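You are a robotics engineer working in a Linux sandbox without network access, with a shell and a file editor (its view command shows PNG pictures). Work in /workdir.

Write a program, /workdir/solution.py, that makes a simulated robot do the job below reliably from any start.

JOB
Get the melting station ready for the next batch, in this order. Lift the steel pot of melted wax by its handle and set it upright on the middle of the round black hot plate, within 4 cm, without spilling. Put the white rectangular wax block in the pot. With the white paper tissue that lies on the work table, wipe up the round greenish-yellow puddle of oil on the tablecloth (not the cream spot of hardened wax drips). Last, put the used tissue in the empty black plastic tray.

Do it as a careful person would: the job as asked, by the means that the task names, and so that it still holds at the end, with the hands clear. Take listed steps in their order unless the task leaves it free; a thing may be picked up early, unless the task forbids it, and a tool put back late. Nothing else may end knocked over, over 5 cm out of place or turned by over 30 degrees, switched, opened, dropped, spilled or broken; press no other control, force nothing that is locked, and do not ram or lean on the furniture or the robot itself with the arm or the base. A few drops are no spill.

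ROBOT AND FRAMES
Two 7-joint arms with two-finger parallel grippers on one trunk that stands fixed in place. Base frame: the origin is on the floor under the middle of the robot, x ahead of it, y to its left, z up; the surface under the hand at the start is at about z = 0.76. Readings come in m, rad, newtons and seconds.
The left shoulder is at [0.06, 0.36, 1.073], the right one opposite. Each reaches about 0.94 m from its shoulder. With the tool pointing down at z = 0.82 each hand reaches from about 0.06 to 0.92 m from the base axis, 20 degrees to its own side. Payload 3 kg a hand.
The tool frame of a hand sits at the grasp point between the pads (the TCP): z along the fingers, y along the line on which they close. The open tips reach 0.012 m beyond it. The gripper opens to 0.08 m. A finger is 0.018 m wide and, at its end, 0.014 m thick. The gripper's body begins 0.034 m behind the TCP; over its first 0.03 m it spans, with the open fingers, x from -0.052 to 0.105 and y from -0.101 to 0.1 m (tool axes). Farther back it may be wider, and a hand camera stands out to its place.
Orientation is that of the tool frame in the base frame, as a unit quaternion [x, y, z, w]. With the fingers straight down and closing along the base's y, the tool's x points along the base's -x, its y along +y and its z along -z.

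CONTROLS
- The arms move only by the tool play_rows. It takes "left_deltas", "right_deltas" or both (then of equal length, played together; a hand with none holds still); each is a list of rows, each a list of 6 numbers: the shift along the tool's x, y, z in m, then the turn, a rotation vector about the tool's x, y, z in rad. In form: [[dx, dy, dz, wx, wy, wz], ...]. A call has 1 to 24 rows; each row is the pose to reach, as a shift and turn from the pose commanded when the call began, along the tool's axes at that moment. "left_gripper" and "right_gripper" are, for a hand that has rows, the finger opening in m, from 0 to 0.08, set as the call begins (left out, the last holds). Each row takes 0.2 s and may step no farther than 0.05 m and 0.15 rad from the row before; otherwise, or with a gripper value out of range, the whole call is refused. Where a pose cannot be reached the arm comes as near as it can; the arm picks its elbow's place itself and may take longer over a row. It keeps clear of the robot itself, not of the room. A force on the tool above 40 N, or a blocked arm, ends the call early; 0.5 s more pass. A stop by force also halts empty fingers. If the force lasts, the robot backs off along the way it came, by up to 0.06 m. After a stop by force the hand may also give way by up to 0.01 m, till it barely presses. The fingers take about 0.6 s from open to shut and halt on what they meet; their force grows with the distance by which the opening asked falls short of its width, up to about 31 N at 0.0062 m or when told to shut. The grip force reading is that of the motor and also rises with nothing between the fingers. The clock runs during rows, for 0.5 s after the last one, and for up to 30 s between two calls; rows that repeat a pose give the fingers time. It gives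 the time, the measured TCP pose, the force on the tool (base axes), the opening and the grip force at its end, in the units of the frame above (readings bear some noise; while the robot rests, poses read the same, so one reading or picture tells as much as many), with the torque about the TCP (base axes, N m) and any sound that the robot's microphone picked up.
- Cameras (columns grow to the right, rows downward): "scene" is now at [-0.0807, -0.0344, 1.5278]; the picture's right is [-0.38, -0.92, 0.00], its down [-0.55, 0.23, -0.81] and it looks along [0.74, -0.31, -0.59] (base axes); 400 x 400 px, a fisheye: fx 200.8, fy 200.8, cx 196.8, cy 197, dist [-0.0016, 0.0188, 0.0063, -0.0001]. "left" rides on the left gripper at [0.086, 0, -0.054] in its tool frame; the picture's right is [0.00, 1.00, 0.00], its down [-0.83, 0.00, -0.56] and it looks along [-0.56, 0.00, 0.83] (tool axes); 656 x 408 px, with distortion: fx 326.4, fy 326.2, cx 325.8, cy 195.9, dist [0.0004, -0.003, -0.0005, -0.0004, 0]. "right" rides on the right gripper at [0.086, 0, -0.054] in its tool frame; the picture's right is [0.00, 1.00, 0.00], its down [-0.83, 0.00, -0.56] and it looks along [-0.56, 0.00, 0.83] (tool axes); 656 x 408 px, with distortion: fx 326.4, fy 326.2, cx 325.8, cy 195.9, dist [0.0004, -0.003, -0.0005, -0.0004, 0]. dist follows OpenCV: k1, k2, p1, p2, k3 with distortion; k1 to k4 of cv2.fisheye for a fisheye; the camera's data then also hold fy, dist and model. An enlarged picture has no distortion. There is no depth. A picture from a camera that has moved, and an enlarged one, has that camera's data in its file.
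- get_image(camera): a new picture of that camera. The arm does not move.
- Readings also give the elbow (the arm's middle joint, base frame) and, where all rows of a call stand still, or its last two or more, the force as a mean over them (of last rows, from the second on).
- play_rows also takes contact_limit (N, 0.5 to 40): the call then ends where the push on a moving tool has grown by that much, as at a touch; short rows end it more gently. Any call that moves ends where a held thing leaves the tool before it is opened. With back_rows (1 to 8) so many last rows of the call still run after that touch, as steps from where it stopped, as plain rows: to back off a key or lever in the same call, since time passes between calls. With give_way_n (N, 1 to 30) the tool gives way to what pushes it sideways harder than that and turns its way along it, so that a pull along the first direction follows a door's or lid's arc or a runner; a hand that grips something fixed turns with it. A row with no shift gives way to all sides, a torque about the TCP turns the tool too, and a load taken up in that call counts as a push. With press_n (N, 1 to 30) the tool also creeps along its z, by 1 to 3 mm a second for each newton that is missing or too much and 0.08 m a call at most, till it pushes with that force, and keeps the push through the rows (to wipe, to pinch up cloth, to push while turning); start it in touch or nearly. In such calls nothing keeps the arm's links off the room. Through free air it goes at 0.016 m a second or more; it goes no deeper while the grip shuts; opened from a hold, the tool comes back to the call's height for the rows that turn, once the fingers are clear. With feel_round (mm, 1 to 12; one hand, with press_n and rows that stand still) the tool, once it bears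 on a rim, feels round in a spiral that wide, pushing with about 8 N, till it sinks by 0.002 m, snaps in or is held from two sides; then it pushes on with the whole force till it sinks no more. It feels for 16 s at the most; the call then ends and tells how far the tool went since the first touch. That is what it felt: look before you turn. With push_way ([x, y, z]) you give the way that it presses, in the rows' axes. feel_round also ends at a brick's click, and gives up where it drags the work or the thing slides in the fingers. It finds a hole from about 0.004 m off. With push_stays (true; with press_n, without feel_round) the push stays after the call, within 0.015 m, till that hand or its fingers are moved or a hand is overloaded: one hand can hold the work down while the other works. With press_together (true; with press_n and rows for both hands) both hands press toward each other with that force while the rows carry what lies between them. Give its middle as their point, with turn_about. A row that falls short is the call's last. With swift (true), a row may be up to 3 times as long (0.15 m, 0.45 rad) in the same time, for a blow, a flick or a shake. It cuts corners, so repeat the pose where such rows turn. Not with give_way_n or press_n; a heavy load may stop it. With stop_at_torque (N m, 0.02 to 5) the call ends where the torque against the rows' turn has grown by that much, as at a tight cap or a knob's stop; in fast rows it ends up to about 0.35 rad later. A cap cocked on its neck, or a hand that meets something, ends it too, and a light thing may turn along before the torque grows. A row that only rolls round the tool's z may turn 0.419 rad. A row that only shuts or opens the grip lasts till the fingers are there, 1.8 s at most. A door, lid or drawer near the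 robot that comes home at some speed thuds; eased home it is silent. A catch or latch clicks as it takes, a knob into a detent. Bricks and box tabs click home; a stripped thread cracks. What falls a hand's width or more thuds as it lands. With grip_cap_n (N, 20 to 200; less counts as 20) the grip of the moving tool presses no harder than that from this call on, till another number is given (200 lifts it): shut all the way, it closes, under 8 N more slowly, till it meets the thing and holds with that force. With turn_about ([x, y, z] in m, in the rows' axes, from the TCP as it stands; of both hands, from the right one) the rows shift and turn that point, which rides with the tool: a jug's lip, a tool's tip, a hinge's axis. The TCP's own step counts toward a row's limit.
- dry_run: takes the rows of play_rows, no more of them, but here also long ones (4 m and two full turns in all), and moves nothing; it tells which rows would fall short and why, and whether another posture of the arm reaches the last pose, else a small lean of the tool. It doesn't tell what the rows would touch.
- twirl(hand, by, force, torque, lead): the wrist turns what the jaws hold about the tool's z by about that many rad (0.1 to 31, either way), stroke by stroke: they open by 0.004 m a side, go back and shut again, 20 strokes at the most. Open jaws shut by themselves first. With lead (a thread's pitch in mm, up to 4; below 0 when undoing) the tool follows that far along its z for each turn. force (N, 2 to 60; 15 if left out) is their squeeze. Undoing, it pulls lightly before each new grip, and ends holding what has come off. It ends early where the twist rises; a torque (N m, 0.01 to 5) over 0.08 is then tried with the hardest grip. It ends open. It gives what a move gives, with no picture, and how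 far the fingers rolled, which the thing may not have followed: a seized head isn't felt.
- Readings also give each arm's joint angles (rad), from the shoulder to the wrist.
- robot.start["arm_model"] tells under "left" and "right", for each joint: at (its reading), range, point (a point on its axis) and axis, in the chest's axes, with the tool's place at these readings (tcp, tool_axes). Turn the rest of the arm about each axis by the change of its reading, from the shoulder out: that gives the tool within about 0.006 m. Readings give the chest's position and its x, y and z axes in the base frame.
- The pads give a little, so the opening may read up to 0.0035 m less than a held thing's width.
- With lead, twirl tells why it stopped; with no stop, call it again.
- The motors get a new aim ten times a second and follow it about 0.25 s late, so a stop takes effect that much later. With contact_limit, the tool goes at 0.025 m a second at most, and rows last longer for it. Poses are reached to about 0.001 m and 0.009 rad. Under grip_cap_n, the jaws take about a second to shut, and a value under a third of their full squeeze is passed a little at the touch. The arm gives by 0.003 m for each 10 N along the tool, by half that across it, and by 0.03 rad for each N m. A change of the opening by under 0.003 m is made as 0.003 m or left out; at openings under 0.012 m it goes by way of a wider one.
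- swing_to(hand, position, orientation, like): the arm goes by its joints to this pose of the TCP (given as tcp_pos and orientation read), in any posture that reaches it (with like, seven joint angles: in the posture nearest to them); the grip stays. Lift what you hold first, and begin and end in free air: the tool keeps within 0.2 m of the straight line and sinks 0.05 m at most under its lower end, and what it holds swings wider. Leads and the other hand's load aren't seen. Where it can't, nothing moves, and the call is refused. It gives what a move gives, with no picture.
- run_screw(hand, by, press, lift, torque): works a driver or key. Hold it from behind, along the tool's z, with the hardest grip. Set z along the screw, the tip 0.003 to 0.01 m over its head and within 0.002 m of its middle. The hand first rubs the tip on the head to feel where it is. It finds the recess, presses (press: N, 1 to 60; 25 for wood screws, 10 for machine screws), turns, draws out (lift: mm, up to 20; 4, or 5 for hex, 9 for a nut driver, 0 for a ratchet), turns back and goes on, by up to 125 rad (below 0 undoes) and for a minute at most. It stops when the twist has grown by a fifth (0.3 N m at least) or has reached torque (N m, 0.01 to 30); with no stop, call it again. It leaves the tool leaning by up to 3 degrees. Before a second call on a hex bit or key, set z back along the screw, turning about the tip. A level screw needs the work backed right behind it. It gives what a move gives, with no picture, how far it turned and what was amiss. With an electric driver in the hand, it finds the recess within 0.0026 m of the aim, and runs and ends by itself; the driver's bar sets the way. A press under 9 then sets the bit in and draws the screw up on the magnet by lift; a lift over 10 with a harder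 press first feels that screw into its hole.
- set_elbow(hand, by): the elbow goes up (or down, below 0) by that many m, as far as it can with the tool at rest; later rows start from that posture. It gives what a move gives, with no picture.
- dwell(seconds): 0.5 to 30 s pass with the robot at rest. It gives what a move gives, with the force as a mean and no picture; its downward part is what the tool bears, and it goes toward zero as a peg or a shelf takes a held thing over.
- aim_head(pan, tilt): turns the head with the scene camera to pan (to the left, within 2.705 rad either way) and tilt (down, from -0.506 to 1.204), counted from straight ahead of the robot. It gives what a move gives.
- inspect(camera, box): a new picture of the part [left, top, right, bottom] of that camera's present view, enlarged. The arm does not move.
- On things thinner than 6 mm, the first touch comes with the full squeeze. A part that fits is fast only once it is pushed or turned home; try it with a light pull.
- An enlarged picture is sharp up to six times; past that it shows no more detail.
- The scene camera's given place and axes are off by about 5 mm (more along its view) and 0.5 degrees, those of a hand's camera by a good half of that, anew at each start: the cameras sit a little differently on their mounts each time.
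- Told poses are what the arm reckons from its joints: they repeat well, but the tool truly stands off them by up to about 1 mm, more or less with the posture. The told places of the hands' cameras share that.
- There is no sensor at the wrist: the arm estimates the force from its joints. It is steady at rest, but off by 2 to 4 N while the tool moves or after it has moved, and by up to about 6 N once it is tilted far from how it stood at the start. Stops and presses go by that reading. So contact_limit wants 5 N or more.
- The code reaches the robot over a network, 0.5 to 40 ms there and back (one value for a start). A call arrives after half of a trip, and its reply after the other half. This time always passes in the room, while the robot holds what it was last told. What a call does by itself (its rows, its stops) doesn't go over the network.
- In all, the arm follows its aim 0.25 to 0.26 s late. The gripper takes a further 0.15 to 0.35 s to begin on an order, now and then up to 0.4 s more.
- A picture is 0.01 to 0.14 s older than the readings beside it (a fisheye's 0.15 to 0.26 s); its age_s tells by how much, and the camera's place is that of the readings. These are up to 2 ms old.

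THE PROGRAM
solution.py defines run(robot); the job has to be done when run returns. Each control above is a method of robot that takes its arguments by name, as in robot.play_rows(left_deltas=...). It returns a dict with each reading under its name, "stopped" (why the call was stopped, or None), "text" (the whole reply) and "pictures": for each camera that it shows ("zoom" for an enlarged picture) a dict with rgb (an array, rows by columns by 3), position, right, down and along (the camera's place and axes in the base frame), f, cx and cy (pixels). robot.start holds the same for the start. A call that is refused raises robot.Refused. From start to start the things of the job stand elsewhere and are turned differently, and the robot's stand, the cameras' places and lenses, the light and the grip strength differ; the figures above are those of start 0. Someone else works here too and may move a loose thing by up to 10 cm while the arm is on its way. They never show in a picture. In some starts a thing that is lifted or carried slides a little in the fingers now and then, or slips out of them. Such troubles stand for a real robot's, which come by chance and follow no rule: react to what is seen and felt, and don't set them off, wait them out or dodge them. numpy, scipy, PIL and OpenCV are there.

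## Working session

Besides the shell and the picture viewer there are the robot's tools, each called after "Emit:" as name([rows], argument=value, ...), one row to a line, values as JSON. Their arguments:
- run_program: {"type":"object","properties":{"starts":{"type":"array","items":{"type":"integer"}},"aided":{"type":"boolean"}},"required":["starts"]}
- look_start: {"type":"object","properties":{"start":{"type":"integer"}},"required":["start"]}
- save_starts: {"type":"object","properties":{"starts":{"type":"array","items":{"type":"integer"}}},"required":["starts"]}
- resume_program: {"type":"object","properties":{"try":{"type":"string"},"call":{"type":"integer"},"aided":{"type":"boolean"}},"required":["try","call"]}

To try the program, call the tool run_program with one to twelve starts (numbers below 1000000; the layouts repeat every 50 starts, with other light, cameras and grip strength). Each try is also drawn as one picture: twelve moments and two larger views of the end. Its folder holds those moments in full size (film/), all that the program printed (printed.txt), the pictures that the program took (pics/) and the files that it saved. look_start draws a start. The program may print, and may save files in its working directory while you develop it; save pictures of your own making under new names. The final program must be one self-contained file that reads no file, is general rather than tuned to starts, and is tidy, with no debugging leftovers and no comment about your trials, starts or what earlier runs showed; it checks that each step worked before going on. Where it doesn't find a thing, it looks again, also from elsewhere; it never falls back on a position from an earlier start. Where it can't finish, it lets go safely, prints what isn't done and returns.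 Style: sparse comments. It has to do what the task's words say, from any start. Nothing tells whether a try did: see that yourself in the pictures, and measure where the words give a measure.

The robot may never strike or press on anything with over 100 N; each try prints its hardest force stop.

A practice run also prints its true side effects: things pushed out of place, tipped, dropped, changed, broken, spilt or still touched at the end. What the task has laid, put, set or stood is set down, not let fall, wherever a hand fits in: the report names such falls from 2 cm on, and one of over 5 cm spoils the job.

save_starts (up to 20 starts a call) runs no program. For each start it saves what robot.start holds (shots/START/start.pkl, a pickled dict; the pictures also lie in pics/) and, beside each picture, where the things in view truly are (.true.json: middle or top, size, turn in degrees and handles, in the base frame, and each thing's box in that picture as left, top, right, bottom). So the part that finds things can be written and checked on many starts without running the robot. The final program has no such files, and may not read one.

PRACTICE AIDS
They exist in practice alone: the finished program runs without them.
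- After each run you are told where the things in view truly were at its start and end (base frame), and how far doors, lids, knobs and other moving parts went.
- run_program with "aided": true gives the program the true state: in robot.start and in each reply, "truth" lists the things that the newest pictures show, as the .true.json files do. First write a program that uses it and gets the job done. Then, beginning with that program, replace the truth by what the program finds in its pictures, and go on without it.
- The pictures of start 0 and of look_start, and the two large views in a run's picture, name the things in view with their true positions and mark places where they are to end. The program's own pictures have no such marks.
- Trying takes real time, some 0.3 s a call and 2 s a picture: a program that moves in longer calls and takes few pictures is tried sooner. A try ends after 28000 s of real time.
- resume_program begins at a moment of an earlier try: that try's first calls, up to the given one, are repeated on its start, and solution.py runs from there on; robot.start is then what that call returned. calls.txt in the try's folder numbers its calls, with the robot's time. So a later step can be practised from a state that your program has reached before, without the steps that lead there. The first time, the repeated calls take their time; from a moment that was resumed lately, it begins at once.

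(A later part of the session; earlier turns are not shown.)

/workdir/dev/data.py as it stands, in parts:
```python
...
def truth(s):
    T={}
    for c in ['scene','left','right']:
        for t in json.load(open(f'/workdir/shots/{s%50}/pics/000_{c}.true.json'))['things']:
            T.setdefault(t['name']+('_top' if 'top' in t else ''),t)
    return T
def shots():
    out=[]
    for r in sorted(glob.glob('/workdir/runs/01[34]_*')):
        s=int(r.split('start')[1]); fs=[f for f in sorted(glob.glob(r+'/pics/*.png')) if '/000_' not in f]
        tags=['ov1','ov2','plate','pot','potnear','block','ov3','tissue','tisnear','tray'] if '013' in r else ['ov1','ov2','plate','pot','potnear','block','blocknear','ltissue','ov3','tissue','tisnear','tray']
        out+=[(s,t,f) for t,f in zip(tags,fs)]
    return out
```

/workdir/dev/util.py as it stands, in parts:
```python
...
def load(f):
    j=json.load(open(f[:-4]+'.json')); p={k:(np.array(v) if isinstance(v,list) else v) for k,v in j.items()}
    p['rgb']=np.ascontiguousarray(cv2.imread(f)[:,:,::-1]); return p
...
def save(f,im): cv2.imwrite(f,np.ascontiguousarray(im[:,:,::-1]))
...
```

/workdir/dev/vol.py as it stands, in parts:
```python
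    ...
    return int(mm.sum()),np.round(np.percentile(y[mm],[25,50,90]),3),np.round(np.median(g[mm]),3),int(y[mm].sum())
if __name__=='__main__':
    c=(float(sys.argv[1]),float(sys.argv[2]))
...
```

View /workdir/dev/t.png

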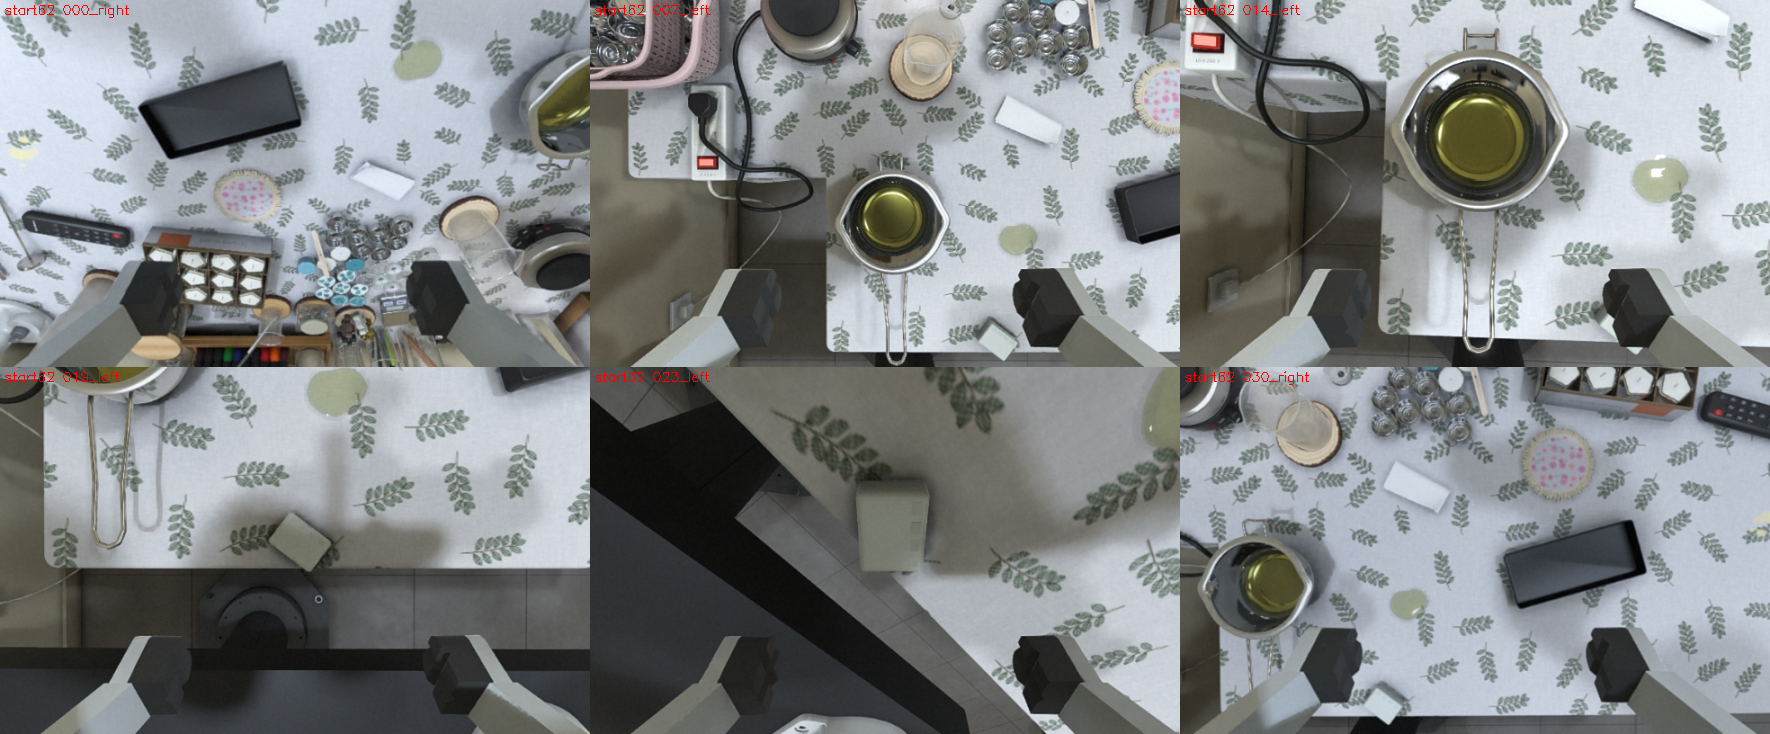

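```bash
cd /workdir; ls; ls dev runs; cat dev/base.py; cat dev/util.py; cat dev/data.py
```

```text
dev
pics
runs
shots
solution.py
start0
dev:
base.py
crop.py
data.py
e1.py
e2.py
e3.py
e4.py
m0.png
m1.png
mont.py
pud.py
sheet.py
summ.py
t.png
t1.png
t2.png
tile.py
util.py
vol.py

runs:
003_start2
004_start0
005_start0
006_start0
007_start0
008_start0
009_start0
010_start0
011_start0
012_start0
013_start52
013_start58
013_start64
013_start75
014_start50
014_start51
014_start57
014_start62
014_start66
014_start69
014_start73
014_start76
014_start77
014_start79
import numpy as np
import cv2
from scipy.spatial.transform import Rotation as Rot

TABLE = 0.76
DOWN = np.diag([-1.0, 1.0, -1.0])

def attitude(yaw=0.0, pitch=0.0):
    return Rot.from_euler('ZY', [yaw, pitch]).as_matrix() @ DOWN

class Bot:
    def __init__(self, robot):
        self.robot = robot
        self.now = dict(robot.start)
        self.truth = {}
        self.note(robot.start)
        self.cmd = {h: (self.pos(h), self.rot(h)) for h in ('left', 'right')}
    def note(self, r):
        self.now.update(r)
        for t in (r.get('truth') or {}).get('things', []) if isinstance(r.get('truth'), dict) else (r.get('truth') or []):
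            self.truth[t['name'] + ('_top' if 'top' in t else '')] = t
        return r
    def pos(self, h): return np.array(self.now[h + '_tcp_pos'], float)
    def rot(self, h): return Rot.from_quat(self.now[h + '_orientation']).as_matrix()
    def force(self, h): return np.array(self.now[h + '_contact_force'], float)
    def width(self, h): return float(self.now[h + '_width'])
    def rows(self, h, poses):
        p0, r0 = self.cmd[h]
        return [[*map(float, r0.T @ (p - p0)), *map(float, Rot.from_matrix(r0.T @ r).as_rotvec())] for p, r in poses]
    def line(self, p0, r0, p1, r1, step, turn, ease=False):
        w = Rot.from_matrix(r0.T @ r1).as_rotvec()
        n = max(np.linalg.norm(p1 - p0) / step, np.linalg.norm(w) / turn)
        n = max(1, int(np.ceil(n * (1.57 if ease else 1))))
        s = np.arange(1, n + 1) / n
        if ease: s = 0.5 - 0.5 * np.cos(np.pi * s)
        return [(p0 + (p1 - p0) * k, r0 @ Rot.from_rotvec(w * k).as_matrix()) for k in s]
    def play(self, h, poses, grip=None, **kw):
        for i in range(0, len(poses), 24):
            a = {h + '_deltas': self.rows(h, poses[i:i + 24])}
            if grip is not None: a[h + '_gripper'] = float(grip)
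            r = self.note(self.robot.play_rows(**a, **kw))
            self.cmd[h] = poses[i:i + 24][-1]
            if r['stopped'] or 'press_n' in kw: self.cmd[h] = (self.pos(h), self.rot(h))
            if r['stopped']: break
        return r
    def move(self, h, p, r=None, step=0.04, turn=0.12, ease=False, **kw):
        r = self.cmd[h][1] if r is None else r
        return self.play(h, self.line(*self.cmd[h], np.array(p, float), r, step, turn, ease), **kw)
    def grip(self, h, w, n=4, **kw):
        return self.play(h, [self.cmd[h]] * n, grip=w, **kw)
    def image(self, c):
        return self.note(self.robot.get_image(camera=c))['pictures'][c]
    def zoom(self, c, box):
        return self.note(self.robot.inspect(camera=c, box=[int(b) for b in box]))['pictures']['zoom']
    def aim(self, h, target, dist, yaw=0.0, pitch=0.0):
        r = attitude(yaw, pitch)
        along = r @ np.array([-0.56, 0, 0.828])
        cam = np.array(target, float) - along * dist
        return self.move(h, cam - r @ np.array([0.086, 0, -0.054]), r)
    def show(self, tag, h):
        n = self.now
        print(tag, 't', n['time_s'], n[h + '_tcp_pos'], 'F', n[h + '_contact_force'], 'M', n[h + '_moment'], 'w', n[h + '_width'], 'g', n[h + '_grasp_force'], 'stop', n['stopped'])
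import json,cv2,numpy as np
def load(f):
    j=json.load(open(f[:-4]+'.json')); p={k:(np.array(v) if isinstance(v,list) else v) for k,v in j.items()}
    p['rgb']=np.ascontiguousarray(cv2.imread(f)[:,:,::-1]); return p
def proj(p,P):
    d=np.asarray(P,float)-p['position']; x=d@p['right']; y=d@p['down']; z=d@p['along']
    if p.get('model')=='fisheye':
        r=np.hypot(x,y); th=np.arctan2(r,z); k=p['dist']; td=th*(1+k[0]*th**2+k[1]*th**4+k[2]*th**6+k[3]*th**8); s=td/np.maximum(r,1e-9)
        return np.stack([p['cx']+p['f']*x*s,p['cy']+p.get('fy',p['f'])*y*s],-1)
    z=np.where(z>1e-3,z,1e-3); a=x/z;b=y/z
    if 'dist' in p:
        k1,k2,p1,p2,k3=p['dist']; r2=np.minimum(a*a+b*b,3); g=1+k1*r2+k2*r2*r2+k3*r2**3
        a,b=a*g+2*p1*a*b+p2*(r2+2*a*a),b*g+p1*(r2+2*b*b)+2*p2*a*b
    return np.stack([p['cx']+p['f']*a,p['cy']+p.get('fy',p['f'])*b],-1)
def ortho(p,c,half,z,res):
    xs=c[0]+np.arange(half[0],-half[0],-res); ys=c[1]+np.arange(half[1],-half[1],-res)
    X,Y=np.meshgrid(xs,ys,indexing='ij'); uv=proj(p,np.stack([X,Y,X*0+z],-1)).astype(np.float32)
    return cv2.remap(p['rgb'],uv[...,0],uv[...,1],cv2.INTER_LINEAR)
def grid(im,c,half,res,step=0.02):
    im=im.copy()
    for k in np.arange(-20,21)*step:
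        r=int(round((half[0]-k)/res)); q=int(round((half[1]-k)/res))
        if 0<=r<im.shape[0]: im[r,::4]=(255,0,0) if k else (0,0,255)
        if 0<=q<im.shape[1]: im[::4,q]=(255,0,0) if k else (0,0,255)
    return im
def save(f,im): cv2.imwrite(f,np.ascontiguousarray(im[:,:,::-1]))
def ray(p,u,v):
    d=p['right']*(u-p['cx'])/p['f']+p['down']*(v-p['cy'])/p.get('fy',p['f'])+p['along']; return d/np.linalg.norm(d)
def hit(p,u,v,z):
    d=ray(p,u,v); return p['position']+d*(z-p['position'][2])/d[2]
import json,glob,os,numpy as np,sys
sys.path.insert(0,'/workdir/dev')
from util import *
def truth(s):
    T={}
    for c in ['scene','left','right']:
        for t in json.load(open(f'/workdir/shots/{s%50}/pics/000_{c}.true.json'))['things']:
            T.setdefault(t['name']+('_top' if 'top' in t else ''),t)
    return T
def shots():
    out=[]
    for r in sorted(glob.glob('/workdir/runs/01[34]_*')):
        s=int(r.split('start')[1]); fs=[f for f in sorted(glob.glob(r+'/pics/*.png')) if '/000_' not in f]
        tags=['ov1','ov2','plate','pot','potnear','block','ov3','tissue','tisnear','tray'] if '013' in r else ['ov1','ov2','plate','pot','potnear','block','blocknear','ltissue','ov3','tissue','tisnear','tray']
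        out+=[(s,t,f) for t,f in zip(tags,fs)]
    return out
```

```bash
cd /workdir; cat dev/e4.py; ls runs/013* | head -80; nproc; free -g
```

```text
import json
def att(turn, lean):
    return Rot.from_euler('ZY', [turn, lean]).as_matrix() @ DOWN
def run(robot):
    b = Bot(robot); T = b.truth; log = []
    def shot(h, tag):
        b.image(h); log.append(tag)
        if np.linalg.norm(b.pos(h) - b.cmd[h][0]) > 0.005: print('short', tag, b.pos(h), b.cmd[h][0], b.now['text'][-300:])
    def over(h, xy, z, turn=np.pi, lean=0.595):
        r = att(turn, lean)
        b.move(h, np.array([xy[0], xy[1], z]) - r @ np.array([0.086, 0, -0.054]), r, step=0.048, turn=0.145)
    b.move('right', [0.42, -0.42, 1.12], att(1.6, 0), step=0.048, turn=0.145)
    b.move('right', [0.42, -0.45, 1.12], att(3.1, 0.3), step=0.048, turn=0.145)
    b.move('left', [0.52, 0.2, 1.12], att(-1.6, 0), step=0.048, turn=0.145)
    over('left', (0.55, 0.05), 1.22); shot('left', 'ov1')
    over('left', (0.78, 0.2), 1.2); shot('left', 'ov2')
    hp = np.array(T['hot plate_top']['top'])
    over('left', hp, 1.09); shot('left', 'plate')
    t = T['melting pot']; yaw = np.radians(t['yaw'] + 90); u = np.array([np.cos(yaw), np.sin(yaw), 0])
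    bowl = np.array(t['centre']) + 0.05 * u
    over('left', bowl - 0.04 * u, 1.08, yaw + np.pi); shot('left', 'pot')
    t = T['melting pot']; yaw = np.radians(t['yaw'] + 90); u = np.array([np.cos(yaw), np.sin(yaw), 0])
    bowl = np.array(t['centre']) + 0.05 * u
    g = bowl - 0.105 * u; g[2] = 0.8175
    b.move('left', g + [0, 0, 0.07], att(yaw + np.pi, 0.62)); shot('left', 'potnear')
    b.move('left', g + [0, 0, 0.17], att(yaw + np.pi, 0.62))
    if 'wax block' in T:
        c = np.array(T['wax block']['centre'])
        over('left', c, 1.06); shot('left', 'block')
        t = T['wax block']; c = np.array(t['centre']); turn = (np.radians(t['yaw']) + 4.3) % np.pi - 4.3
        c[2] = 0.778
        b.move('left', c + [0, 0, 0.2], att(turn, 0)); b.move('left', c + [0, 0, 0.08]); shot('left', 'blocknear'); b.move('left', c + [0, 0, 0.25])
    c = np.array(T['paper tissue']['centre'])
    over('left', c, 1.05); shot('left', 'tissue')
    b.move('left', [0.45, 0.33, 1.12], att(np.pi, 0.3), step=0.048)
    over('right', (0.55, -0.25), 1.22); shot('right', 'ov3')
    c = np.array(T['paper tissue']['centre'])
    over('right', c, 1.02); shot('right', 'tissue')
    c = np.array(T['paper tissue']['centre']); c[2] = 0.774 + 0.07
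    b.move('right', c, att(np.radians(153.4), 0), grip=0.04); shot('right', 'tisnear')
    b.move('right', c + [0, 0, 0.12])
    c = np.array(T['black plastic tray']['centre'])
    over('right', c, 1.1, lean=0.3); shot('right', 'tray')
    json.dump({'log': log, 'T': T}, open('log.json', 'w'))
runs/013_start52:
calls.txt
film
film.png
pics
printed.txt
solution.py

runs/013_start58:
calls.txt
film
film.png
pics
printed.txt
solution.py

runs/013_start64:
calls.txt
film
film.png
pics
printed.txt
solution.py

runs/013_start75:
calls.txt
film
film.png
pics
printed.txt
solution.py
2
               total        used        free      shared  buff/cache   available
Mem:               3           0           3           0           0           3
Swap:              0           0           0
```

```bash
cd /workdir; cat dev/e1.py; echo ------; cat dev/e2.py; echo -----; cat dev/e3.py; cat dev/sheet.py; cat shots/0/pics/000_scene.true.json | head -150 | tr -d ' \n' | cut -c1-3000
```

```text
def run(robot):
    b = Bot(robot)
    print(type(robot.start.get('truth')), str(robot.start.get('truth'))[:300])
    T = b.truth
    pot = np.array(T['melting pot']['centre'])
    r = b.aim('left', pot, 0.3, 0, 0.55)
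    print(r['text']); print(r.keys(), r['pictures'].keys())
    b.image('left')
    b.zoom('left', [228, 20, 428, 400])
    b.aim('left', pot, 0.28, -1.3, -0.3)
    b.image('left')
    z = b.zoom('left', [128, 60, 528, 300])
    print({k: (v.shape if k == 'rgb' else v) for k, v in z.items()})
    b.aim('left', T['hot plate_top']['top'], 0.25, 0, 0)
    b.image('left')
    b.move('left', [0.5, 0.35, 1.1], attitude())
    tis = np.array(T['paper tissue']['centre'])
    b.aim('right', tis, 0.22, 0, 0)
    b.image('right')
    b.zoom('right', [228, 130, 428, 260])
    b.aim('right', tis, 0.22, 1.2, -0.3)
    b.image('right')
    b.zoom('right', [228, 130, 428, 260])
    b.aim('right', tis, 0.22, -1.0, -0.3)
    b.image('right')
    b.zoom('right', [228, 130, 428, 260])
    print(b.now['text'])
------
def tr(b, n, cam='scene'):
    b.image(cam)
    t = b.truth.get(n)
    print('   ', n, {k: v for k, v in t.items() if k not in ('name', 'box', 'size', 'own_corners')})
    return t
FLIP = np.diag([-1.0, -1.0, 1.0])
def att(yaw, lean): return attitude(yaw, -lean) @ FLIP
def run(robot):
    b = Bot(robot)
    T = b.truth
    b.aim('right', [0.72, 0.15, 0.86], 0.36, 1.2, -0.8)
    t = T['melting pot']; yaw = np.radians(t['yaw'] + 90); u = np.array([np.cos(yaw), np.sin(yaw), 0])
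    bowl = np.array(t['centre']) + 0.05 * u
    D = 0.105; L = 0.62
    g = bowl - D * u; g[2] = 0.8175
    R = att(yaw, L)
    b.move('left', g + [0, 0, 0.25], attitude(yaw - 1.57))
    b.move('left', g + [0, 0, 0.25], attitude(yaw - 3.1))
    b.move('left', g + [0, 0, 0.08], R, grip=0.06)
    b.move('left', g, R, step=0.02); b.show('down', 'left')
    b.grip('left', 0.0); b.show('grip', 'left')
    b.move('left', g + [0, 0, 0.15], R, step=0.015, ease=True); b.show('lift', 'left'); tr(b, 'melting pot', 'right')
    b.zoom('right', [360, 120, 560, 245])
    hp = np.array(T['hot plate_top']['top'])
    y2 = 0.2; u2 = np.array([np.cos(y2), np.sin(y2), 0]); R = att(y2, L)
    q = hp - D * u2; q[2] = g[2] + 0.15
    b.move('left', q, R, step=0.02, ease=True); b.show('over', 'left'); tr(b, 'melting pot', 'right')
    b.image('left')
    q[2] = g[2] + 0.072 + 0.012
    b.move('left', q, R, step=0.01, ease=True); b.show('low', 'left'); tr(b, 'melting pot', 'right')
    for k in range(5):
        q[2] -= 0.003
        b.move('left', q, R); b.show('low', 'left')
    tr(b, 'melting pot', 'right')
    b.grip('left', 0.05); b.show('open', 'left')
    b.move('left', q + [0, 0, 0.1], R, step=0.02); b.show('up', 'left')
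    tr(b, 'melting pot', 'right'); b.image('left')
    b.move('right', [0.45, -0.45, 1.1], attitude())
    t = T['wax block']; c = np.array(t['centre']); yaw = (np.radians(t['yaw']) + 0.7 + np.pi / 2) % np.pi - np.pi / 2 - 0.7
    print('block yaw', yaw)
    R = att(yaw, 0.0); g = c.copy(); g[2] = 0.778
    b.move('left', g + [0, 0, 0.22], R, grip=0.07); b.image('left'); print(b.now['left_joint angles'])
    b.move('left', g + [0, 0, 0.06], R); b.image('left')
    b.move('left', g, R, step=0.02); b.show('down', 'left'); b.image('left')
    b.grip('left', 0.0); b.show('grip', 'left')
    b.move('left', g + [0, 0, 0.2], R); b.show('lift', 'left'); tr(b, 'wax block', 'left')
    R = att(0.0, 0.0)
    q = hp.copy(); q[2] = 0.98
    b.move('left', q, R); b.show('over', 'left');  tr(b, 'wax block', 'left')
    b.aim('right', [0.80, 0.2, 0.89], 0.42, 0.9, -0.9)
    q[2] = 0.89
    b.move('left', q, R, step=0.02); b.show('in', 'left');  tr(b, 'wax block', 'left'); b.image('right')
    q[2] = 0.855
    b.move('left', q, R, step=0.002, contact_limit=5); b.show('in', 'left');  tr(b, 'wax block', 'left');  tr(b, 'melting pot', 'right')
    b.zoom('right', [228, 120, 428, 245])
    b.grip('left', 0.046); b.show('open', 'left')
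    q[2] = 1.0
    b.move('left', q, R, step=0.02);  tr(b, 'wax block', 'left');  tr(b, 'melting pot', 'right')
-----
def tr(b, n, cam='scene'):
    b.image(cam)
    t = b.truth.get(n)
    print('   ', n, {k: v for k, v in t.items() if k not in ('name', 'box', 'size', 'own_corners')})
    return t
def run(robot):
    b = Bot(robot)
    p = np.array([0.498, -0.099, 0.772])
    b.aim('left', [0.51, -0.099, 0.775], 0.30, -1.57, -0.25); b.image('left')
    c = np.array([0.681, -0.115, 0.772]); R = attitude(np.radians(63.4 - 90))
    x = R[:, 0]; y = R[:, 1]
    b.move('right', c + [0, 0, 0.12], R, grip=0.03)
    b.move('right', c + [0, 0, 0.012], R)
    b.move('right', c + [0, 0, -0.008], R, step=0.002, contact_limit=5); b.show('touch', 'right')
    z0 = b.pos('right')[2]; c[2] = z0 - 0.002
    b.move('right', c, R); b.show('press', 'right')
    b.grip('right', 0.0); b.show('grip', 'right'); tr(b, 'paper tissue', 'right')
    b.move('right', c + [0, 0, 0.06], R, step=0.02); tr(b, 'paper tissue', 'right')
    b.move('right', p - x * 0.05 + [0, 0, 0.05], R); tr(b, 'paper tissue', 'left')
    p[2] = z0 - 0.001
    for k in range(3):
        b.move('right', p - x * 0.05 + [0, 0, 0.01], R)
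        b.move('right', p - x * 0.05, R, step=0.004); b.show('down', 'right')
        b.move('right', p + x * 0.05, R, step=0.006); b.show('drag', 'right'); tr(b, 'paper tissue', 'right')
        b.move('right', p + x * 0.05 + [0, 0, 0.04], R)
        b.move('right', p - x * 0.1 + [0, 0, 0.08], R); tr(b, 'paper tissue', 'left')
import sys,cv2,numpy as np
out=sys.argv[1]; cols=int(sys.argv[2]); s=float(sys.argv[3]); fs=sys.argv[4:]
ims=[]
for f in fs:
    im=cv2.resize(cv2.imread(f),(int(656*s),int(408*s)),interpolation=cv2.INTER_AREA)
    cv2.putText(im,f.split('/')[-3][4:]+' '+f.split('/')[-1][:-4],(4,14),0,0.45,(0,0,255),1); ims.append(im)
while len(ims)%cols: ims.append(ims[0]*0)
cv2.imwrite(out,np.vstack([np.hstack(ims[i:i+cols]) for i in range(0,len(ims),cols)]))
{"time_s":0.0,"things":[{"name":"meltingpot","centre":[0.53,0.09,0.792],"size":[0.124,0.289,0.065],"yaw":-90.0,"tilt":0,"foot_top_z":[0.76,0.825],"handles":[[0.445,0.09,0.819]],"box":[101,233,136,283]},{"name":"hotplate","top":[0.83,0.21,0.832],"size":[0.08,0.08],"yaw":-90.0},{"name":"waxblock","centre":[0.399,-0.159,0.769],"size":[0.05,0.036,0.018],"yaw":-121.0,"tilt":0,"foot_top_z":[0.76,0.778],"box":[175,265,187,275]},{"name":"papertissue","centre":[0.681,-0.114,0.767],"corners":[[0.723,-0.083,0.763],[0.681,-0.064,0.766],[0.642,-0.148,0.769],[0.678,-0.167,0.76]],"top_z":0.781,"own_corners":[[0.685,-0.064,0.766],[0.681,-0.064,0.766],[0.681,-0.064,0.767],[0.685,-0.065,0.767]],"lies_open":0.29,"box":[146,228,166,233]},{"name":"blackplastictray","centre":[0.458,-0.322,0.772],"size":[0.2,0.085,0.024],"yaw":-11.0,"tilt":0,"foot_top_z":[0.76,0.784],"box":[197,232,224,269]},{"name":"powerstripswitch","centre":[0.619,0.362,0.79],"handles":[[0.619,0.362,0.793]],"moves":"turns","axis":[1.0,0.0,0.0],"pivot":[0.619,0.363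,0.788],"now":12.0,"shut_open":[-12.0,12.0]},{"name":"plasticbeaker","centre":[0.768,0.045,0.816],"size":[0.073,0.071,0.091],"yaw":-132.0,"tilt":0,"foot_top_z":[0.771,0.862],"box":[113,210,130,231]},{"name":"hotplateplug","centre":[0.7,0.363,0.79],"size":[0.032,0.033,0.036],"yaw":-90.0,"tilt":0,"foot_top_z":[0.772,0.808],"box":[65,241,72,250]},{"name":"emptytealighttin","centre":[0.775,0.406,0.868],"size":[0.038,0.038,0.014],"yaw":-93.0,"tilt":37,"foot_top_z":[0.846,0.889]},{"name":"emptytealighttin","centre":[0.801,0.395,0.872],"size":[0.038,0.038,0.014],"yaw":-80.0,"tilt":153,"foot_top_z":[0.857,0.887],"box":[57,220,62,227]},{"name":"emptytealighttin","centre":[0.763,0.402,0.847],"size":[0.038,0.038,0.014],"yaw":-74.0,"tilt":130,"foot_top_z":[0.827,0.866]},{"name":"heatdial","centre":[0.786,0.149,0.782],"handles":[[0.785,0.148,0.782]],"moves":"turns","axis":[0.59,0.81,0.0],"pivot":[0.79,0.155,0.782],"now":0.0,"shut_open":[0.0,180.0]},{"name":"hotplatecord","centre":[0.638,0.307,0.749],"corners":[[0.842,0.279,0.778],[0.809,0.327,0.768],[0.541,0.353,0.684],[0.571,0.226,0.733]],"top_z":0.803,"box":[65,225,100,287]},{"name":"powerstrip","centre":[0.663,0.363,0.774],"size":[0.052,0.14,0.028],"yaw":-90.0,"tilt":0,"foot_top_z":[0.76,0.788],"box":[62,240,78,268]},{"name":"hotplate","centre":[0.83,0.21,0.796],"size":[0.135,0.135,0.072],"yaw":-90.0,"tilt":0,"foot_top_z":[0.76,0.832],"box":[83,213,107,235]},{"name":"emptytealighttin","centre":[0.753,0.422,0.84],"size":[0.038,0.038,0.014],"yaw":-91.0,"tilt":165,"foot_top_z":[0.827,0.853]}]}
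```

View /workdir/runs/012_start0/film.png

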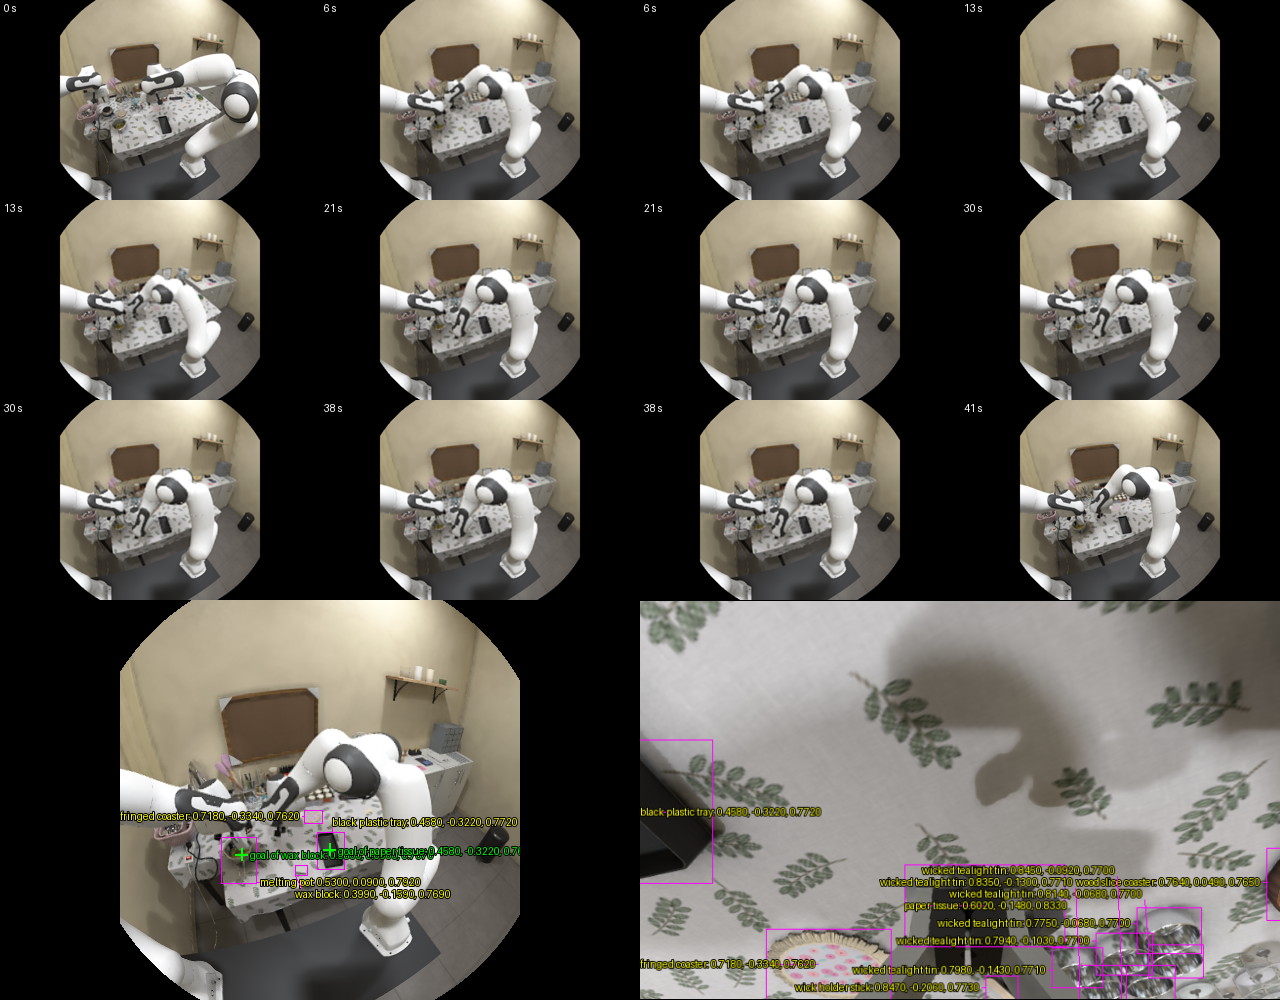

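```bash
cd /workdir/dev; cat > sh.py <<'E'
import sys
from data import *
def sheet(ims,cols,out):
    ims=list(ims)
    while len(ims)%cols: ims.append(ims[0]*0)
    save(out,np.vstack([np.hstack(ims[i:i+cols]) for i in range(0,len(ims),cols)]))
def label(im,t):
    im=np.ascontiguousarray(im); cv2.putText(im,str(t),(3,13),0,0.45,(255,0,0),1); return im
if __name__=='__main__':
    tag=sys.argv[1]; sc=float(sys.argv[2]); cols=int(sys.argv[3])
    ims=[label(cv2.resize(load(f)['rgb'][::-1,::-1],None,fx=sc,fy=sc,interpolation=cv2.INTER_AREA),s) for s,t,f in shots() if t==tag]
    sheet(ims,cols,'t.png')
E
python sh.py ov1 0.7 3; python - <<'E'
import sys; sys.path.insert(0,'/workdir/dev')
from data import *
for s in range(30):
    T=truth(s)
    def g(n,k='centre'): 
        return (np.round(T[n][k][:2],3).tolist(), T[n].get('yaw')) if n in T else None
    print(s,'pot',g('melting pot'),'plate',g('hot plate_top','top'),'blk',g('wax block'),'tis',g('paper tissue'),'tray',g('black plastic tray'))
E
```

```text
0 pot ([0.53, 0.09], -90.0) plate ([0.83, 0.21], -90.0) blk ([0.399, -0.159], -121.0) tis ([0.681, -0.114], None) tray ([0.458, -0.322], -11.0)
1 pot ([0.58, 0.09], -90.0) plate ([0.88, 0.21], -90.0) blk ([0.454, -0.048], -36.0) tis ([0.731, -0.113], None) tray ([0.555, -0.38], 62.0)
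2 pot ([0.499, 0.173], -99.0) plate ([0.83, 0.26], -90.0) blk ([0.607, -0.028], -134.0) tis ([0.681, -0.064], None) tray ([0.47, -0.224], 158.0)
3 pot ([0.48, 0.14], -90.0) plate ([0.78, 0.26], -90.0) blk ([0.308, -0.108], -88.0) tis ([0.631, -0.064], None) tray ([0.372, -0.319], -103.0)
4 pot ([0.48, 0.09], -90.0) plate ([0.78, 0.21], -90.0) blk ([0.364, -0.042], 51.0) tis ([0.631, -0.114], None) tray ([0.462, -0.357], -131.0)
5 pot ([0.53, 0.14], -90.0) plate ([0.83, 0.26], -90.0) blk ([0.374, -0.042], -76.0) tis ([0.681, -0.064], None) tray ([0.429, -0.385], -108.0)
6 pot ([0.48, 0.14], -90.0) plate ([0.78, 0.26], -90.0) blk ([0.332, -0.018], -48.0) tis ([0.631, -0.064], None) tray ([0.469, -0.352], 39.0)
7 pot ([0.48, 0.04], -90.0) plate ([0.78, 0.16], -90.0) blk ([0.526, -0.077], 88.0) tis ([0.631, -0.163], None) tray ([0.394, -0.326], 7.0)
8 pot ([0.48, 0.04], -90.0) plate ([0.78, 0.16], -90.0) blk ([0.296, 0.043], 83.0) tis ([0.631, -0.163], None) tray ([0.351, -0.354], 6.0)
9 pot ([0.53, 0.09], -90.0) plate ([0.83, 0.21], -90.0) blk ([0.573, -0.024], -93.0) tis ([0.681, -0.114], None) tray ([0.396, -0.292], -133.0)
10 pot ([0.53, 0.09], -90.0) plate ([0.83, 0.21], -90.0) blk ([0.584, -0.053], 2.0) tis ([0.681, -0.114], None) tray ([0.484, -0.404], 144.0)
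11 pot ([0.48, 0.14], -90.0) plate ([0.78, 0.26], -90.0) blk ([0.322, -0.027], 81.0) tis ([0.631, -0.064], None) tray ([0.378, -0.308], -171.0)
12 pot ([0.437, 0.043], -88.0) plate ([0.78, 0.16], -90.0) blk ([0.3, -0.114], -127.0) tis ([0.631, -0.163], None) tray ([0.514, -0.403], -74.0)
13 pot ([0.53, 0.09], -90.0) plate ([0.83, 0.21], -90.0) blk ([0.373, -0.176], -12.0) tis ([0.681, -0.114], None) tray ([0.403, -0.368], -19.0)
14 pot ([0.516, 0.11], -79.0) plate ([0.83, 0.21], -90.0) blk ([0.568, -0.178], -31.0) tis ([0.681, -0.114], None) tray ([0.473, -0.392], -78.0)
15 pot ([0.58, 0.14], -90.0) plate ([0.88, 0.26], -90.0) blk ([0.451, -0.026], -20.0) tis ([0.731, -0.064], None) tray ([0.608, -0.277], -107.0)
16 pot ([0.53, 0.09], -90.0) plate ([0.83, 0.21], -90.0) blk ([0.34, -0.172], -90.0) tis ([0.681, -0.114], None) tray ([0.574, -0.484], -149.0)
17 pot ([0.58, 0.09], -90.0) plate ([0.88, 0.21], -90.0) blk ([0.442, -0.148], 92.0) tis ([0.731, -0.114], None) tray ([0.601, -0.373], 105.0)
18 pot ([0.53, 0.09], -90.0) plate ([0.83, 0.21], -90.0) blk ([0.365, -0.131], 140.0) tis ([0.681, -0.113], None) tray ([0.451, -0.407], 166.0)
19 pot ([0.53, 0.14], -90.0) plate ([0.83, 0.26], -90.0) blk ([0.458, 0.04], -178.0) tis ([0.681, -0.063], None) tray ([0.48, -0.396], 16.0)
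20 pot ([0.58, 0.14], -90.0) plate ([0.88, 0.26], -90.0) blk ([0.397, -0.16], -47.0) tis ([0.731, -0.064], None) tray ([0.574, -0.384], 71.0)
21 pot ([0.58, 0.04], -90.0) plate ([0.88, 0.16], -90.0) blk ([0.423, -0.072], -136.0) tis ([0.731, -0.163], None) tray ([0.452, -0.446], -132.0)
22 pot ([0.53, 0.09], -90.0) plate ([0.83, 0.21], -90.0) blk ([0.431, -0.194], -13.0) tis ([0.681, -0.114], None) tray ([0.485, -0.473], -30.0)
23 pot ([0.495, 0.129], -88.0) plate ([0.83, 0.21], -90.0) blk ([0.398, -0.153], 49.0) tis ([0.681, -0.113], None) tray ([0.464, -0.429], 104.0)
24 pot ([0.579, 0.15], -90.0) plate ([0.88, 0.26], -90.0) blk ([0.654, 0.028], 83.0) tis ([0.731, -0.063], None) tray ([0.564, -0.306], 34.0)
25 pot ([0.532, 0.186], -84.0) plate ([0.88, 0.26], -90.0) blk ([0.417, -0.128], -177.0) tis ([0.731, -0.063], None) tray ([0.526, -0.381], -85.0)
26 pot ([0.553, 0.142], -92.0) plate ([0.88, 0.21], -90.0) blk ([0.459, -0.077], 23.0) tis ([0.731, -0.113], None) tray ([0.566, -0.24], 11.0)
27 pot ([0.587, 0.162], -90.0) plate ([0.88, 0.26], -90.0) blk ([0.647, -0.044], 108.0) tis ([0.731, -0.064], None) tray ([0.604, -0.276], -179.0)
28 pot ([0.48, 0.04], -90.0) plate ([0.78, 0.16], -90.0) blk ([0.333, -0.206], -45.0) tis ([0.631, -0.163], None) tray ([0.438, -0.413], 152.0)
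29 pot ([0.53, 0.09], -90.0) plate ([0.83, 0.21], -90.0) blk ([0.401, -0.114], 91.0) tis ([0.681, -0.114], None) tray ([0.624, -0.464], 2.0)
```

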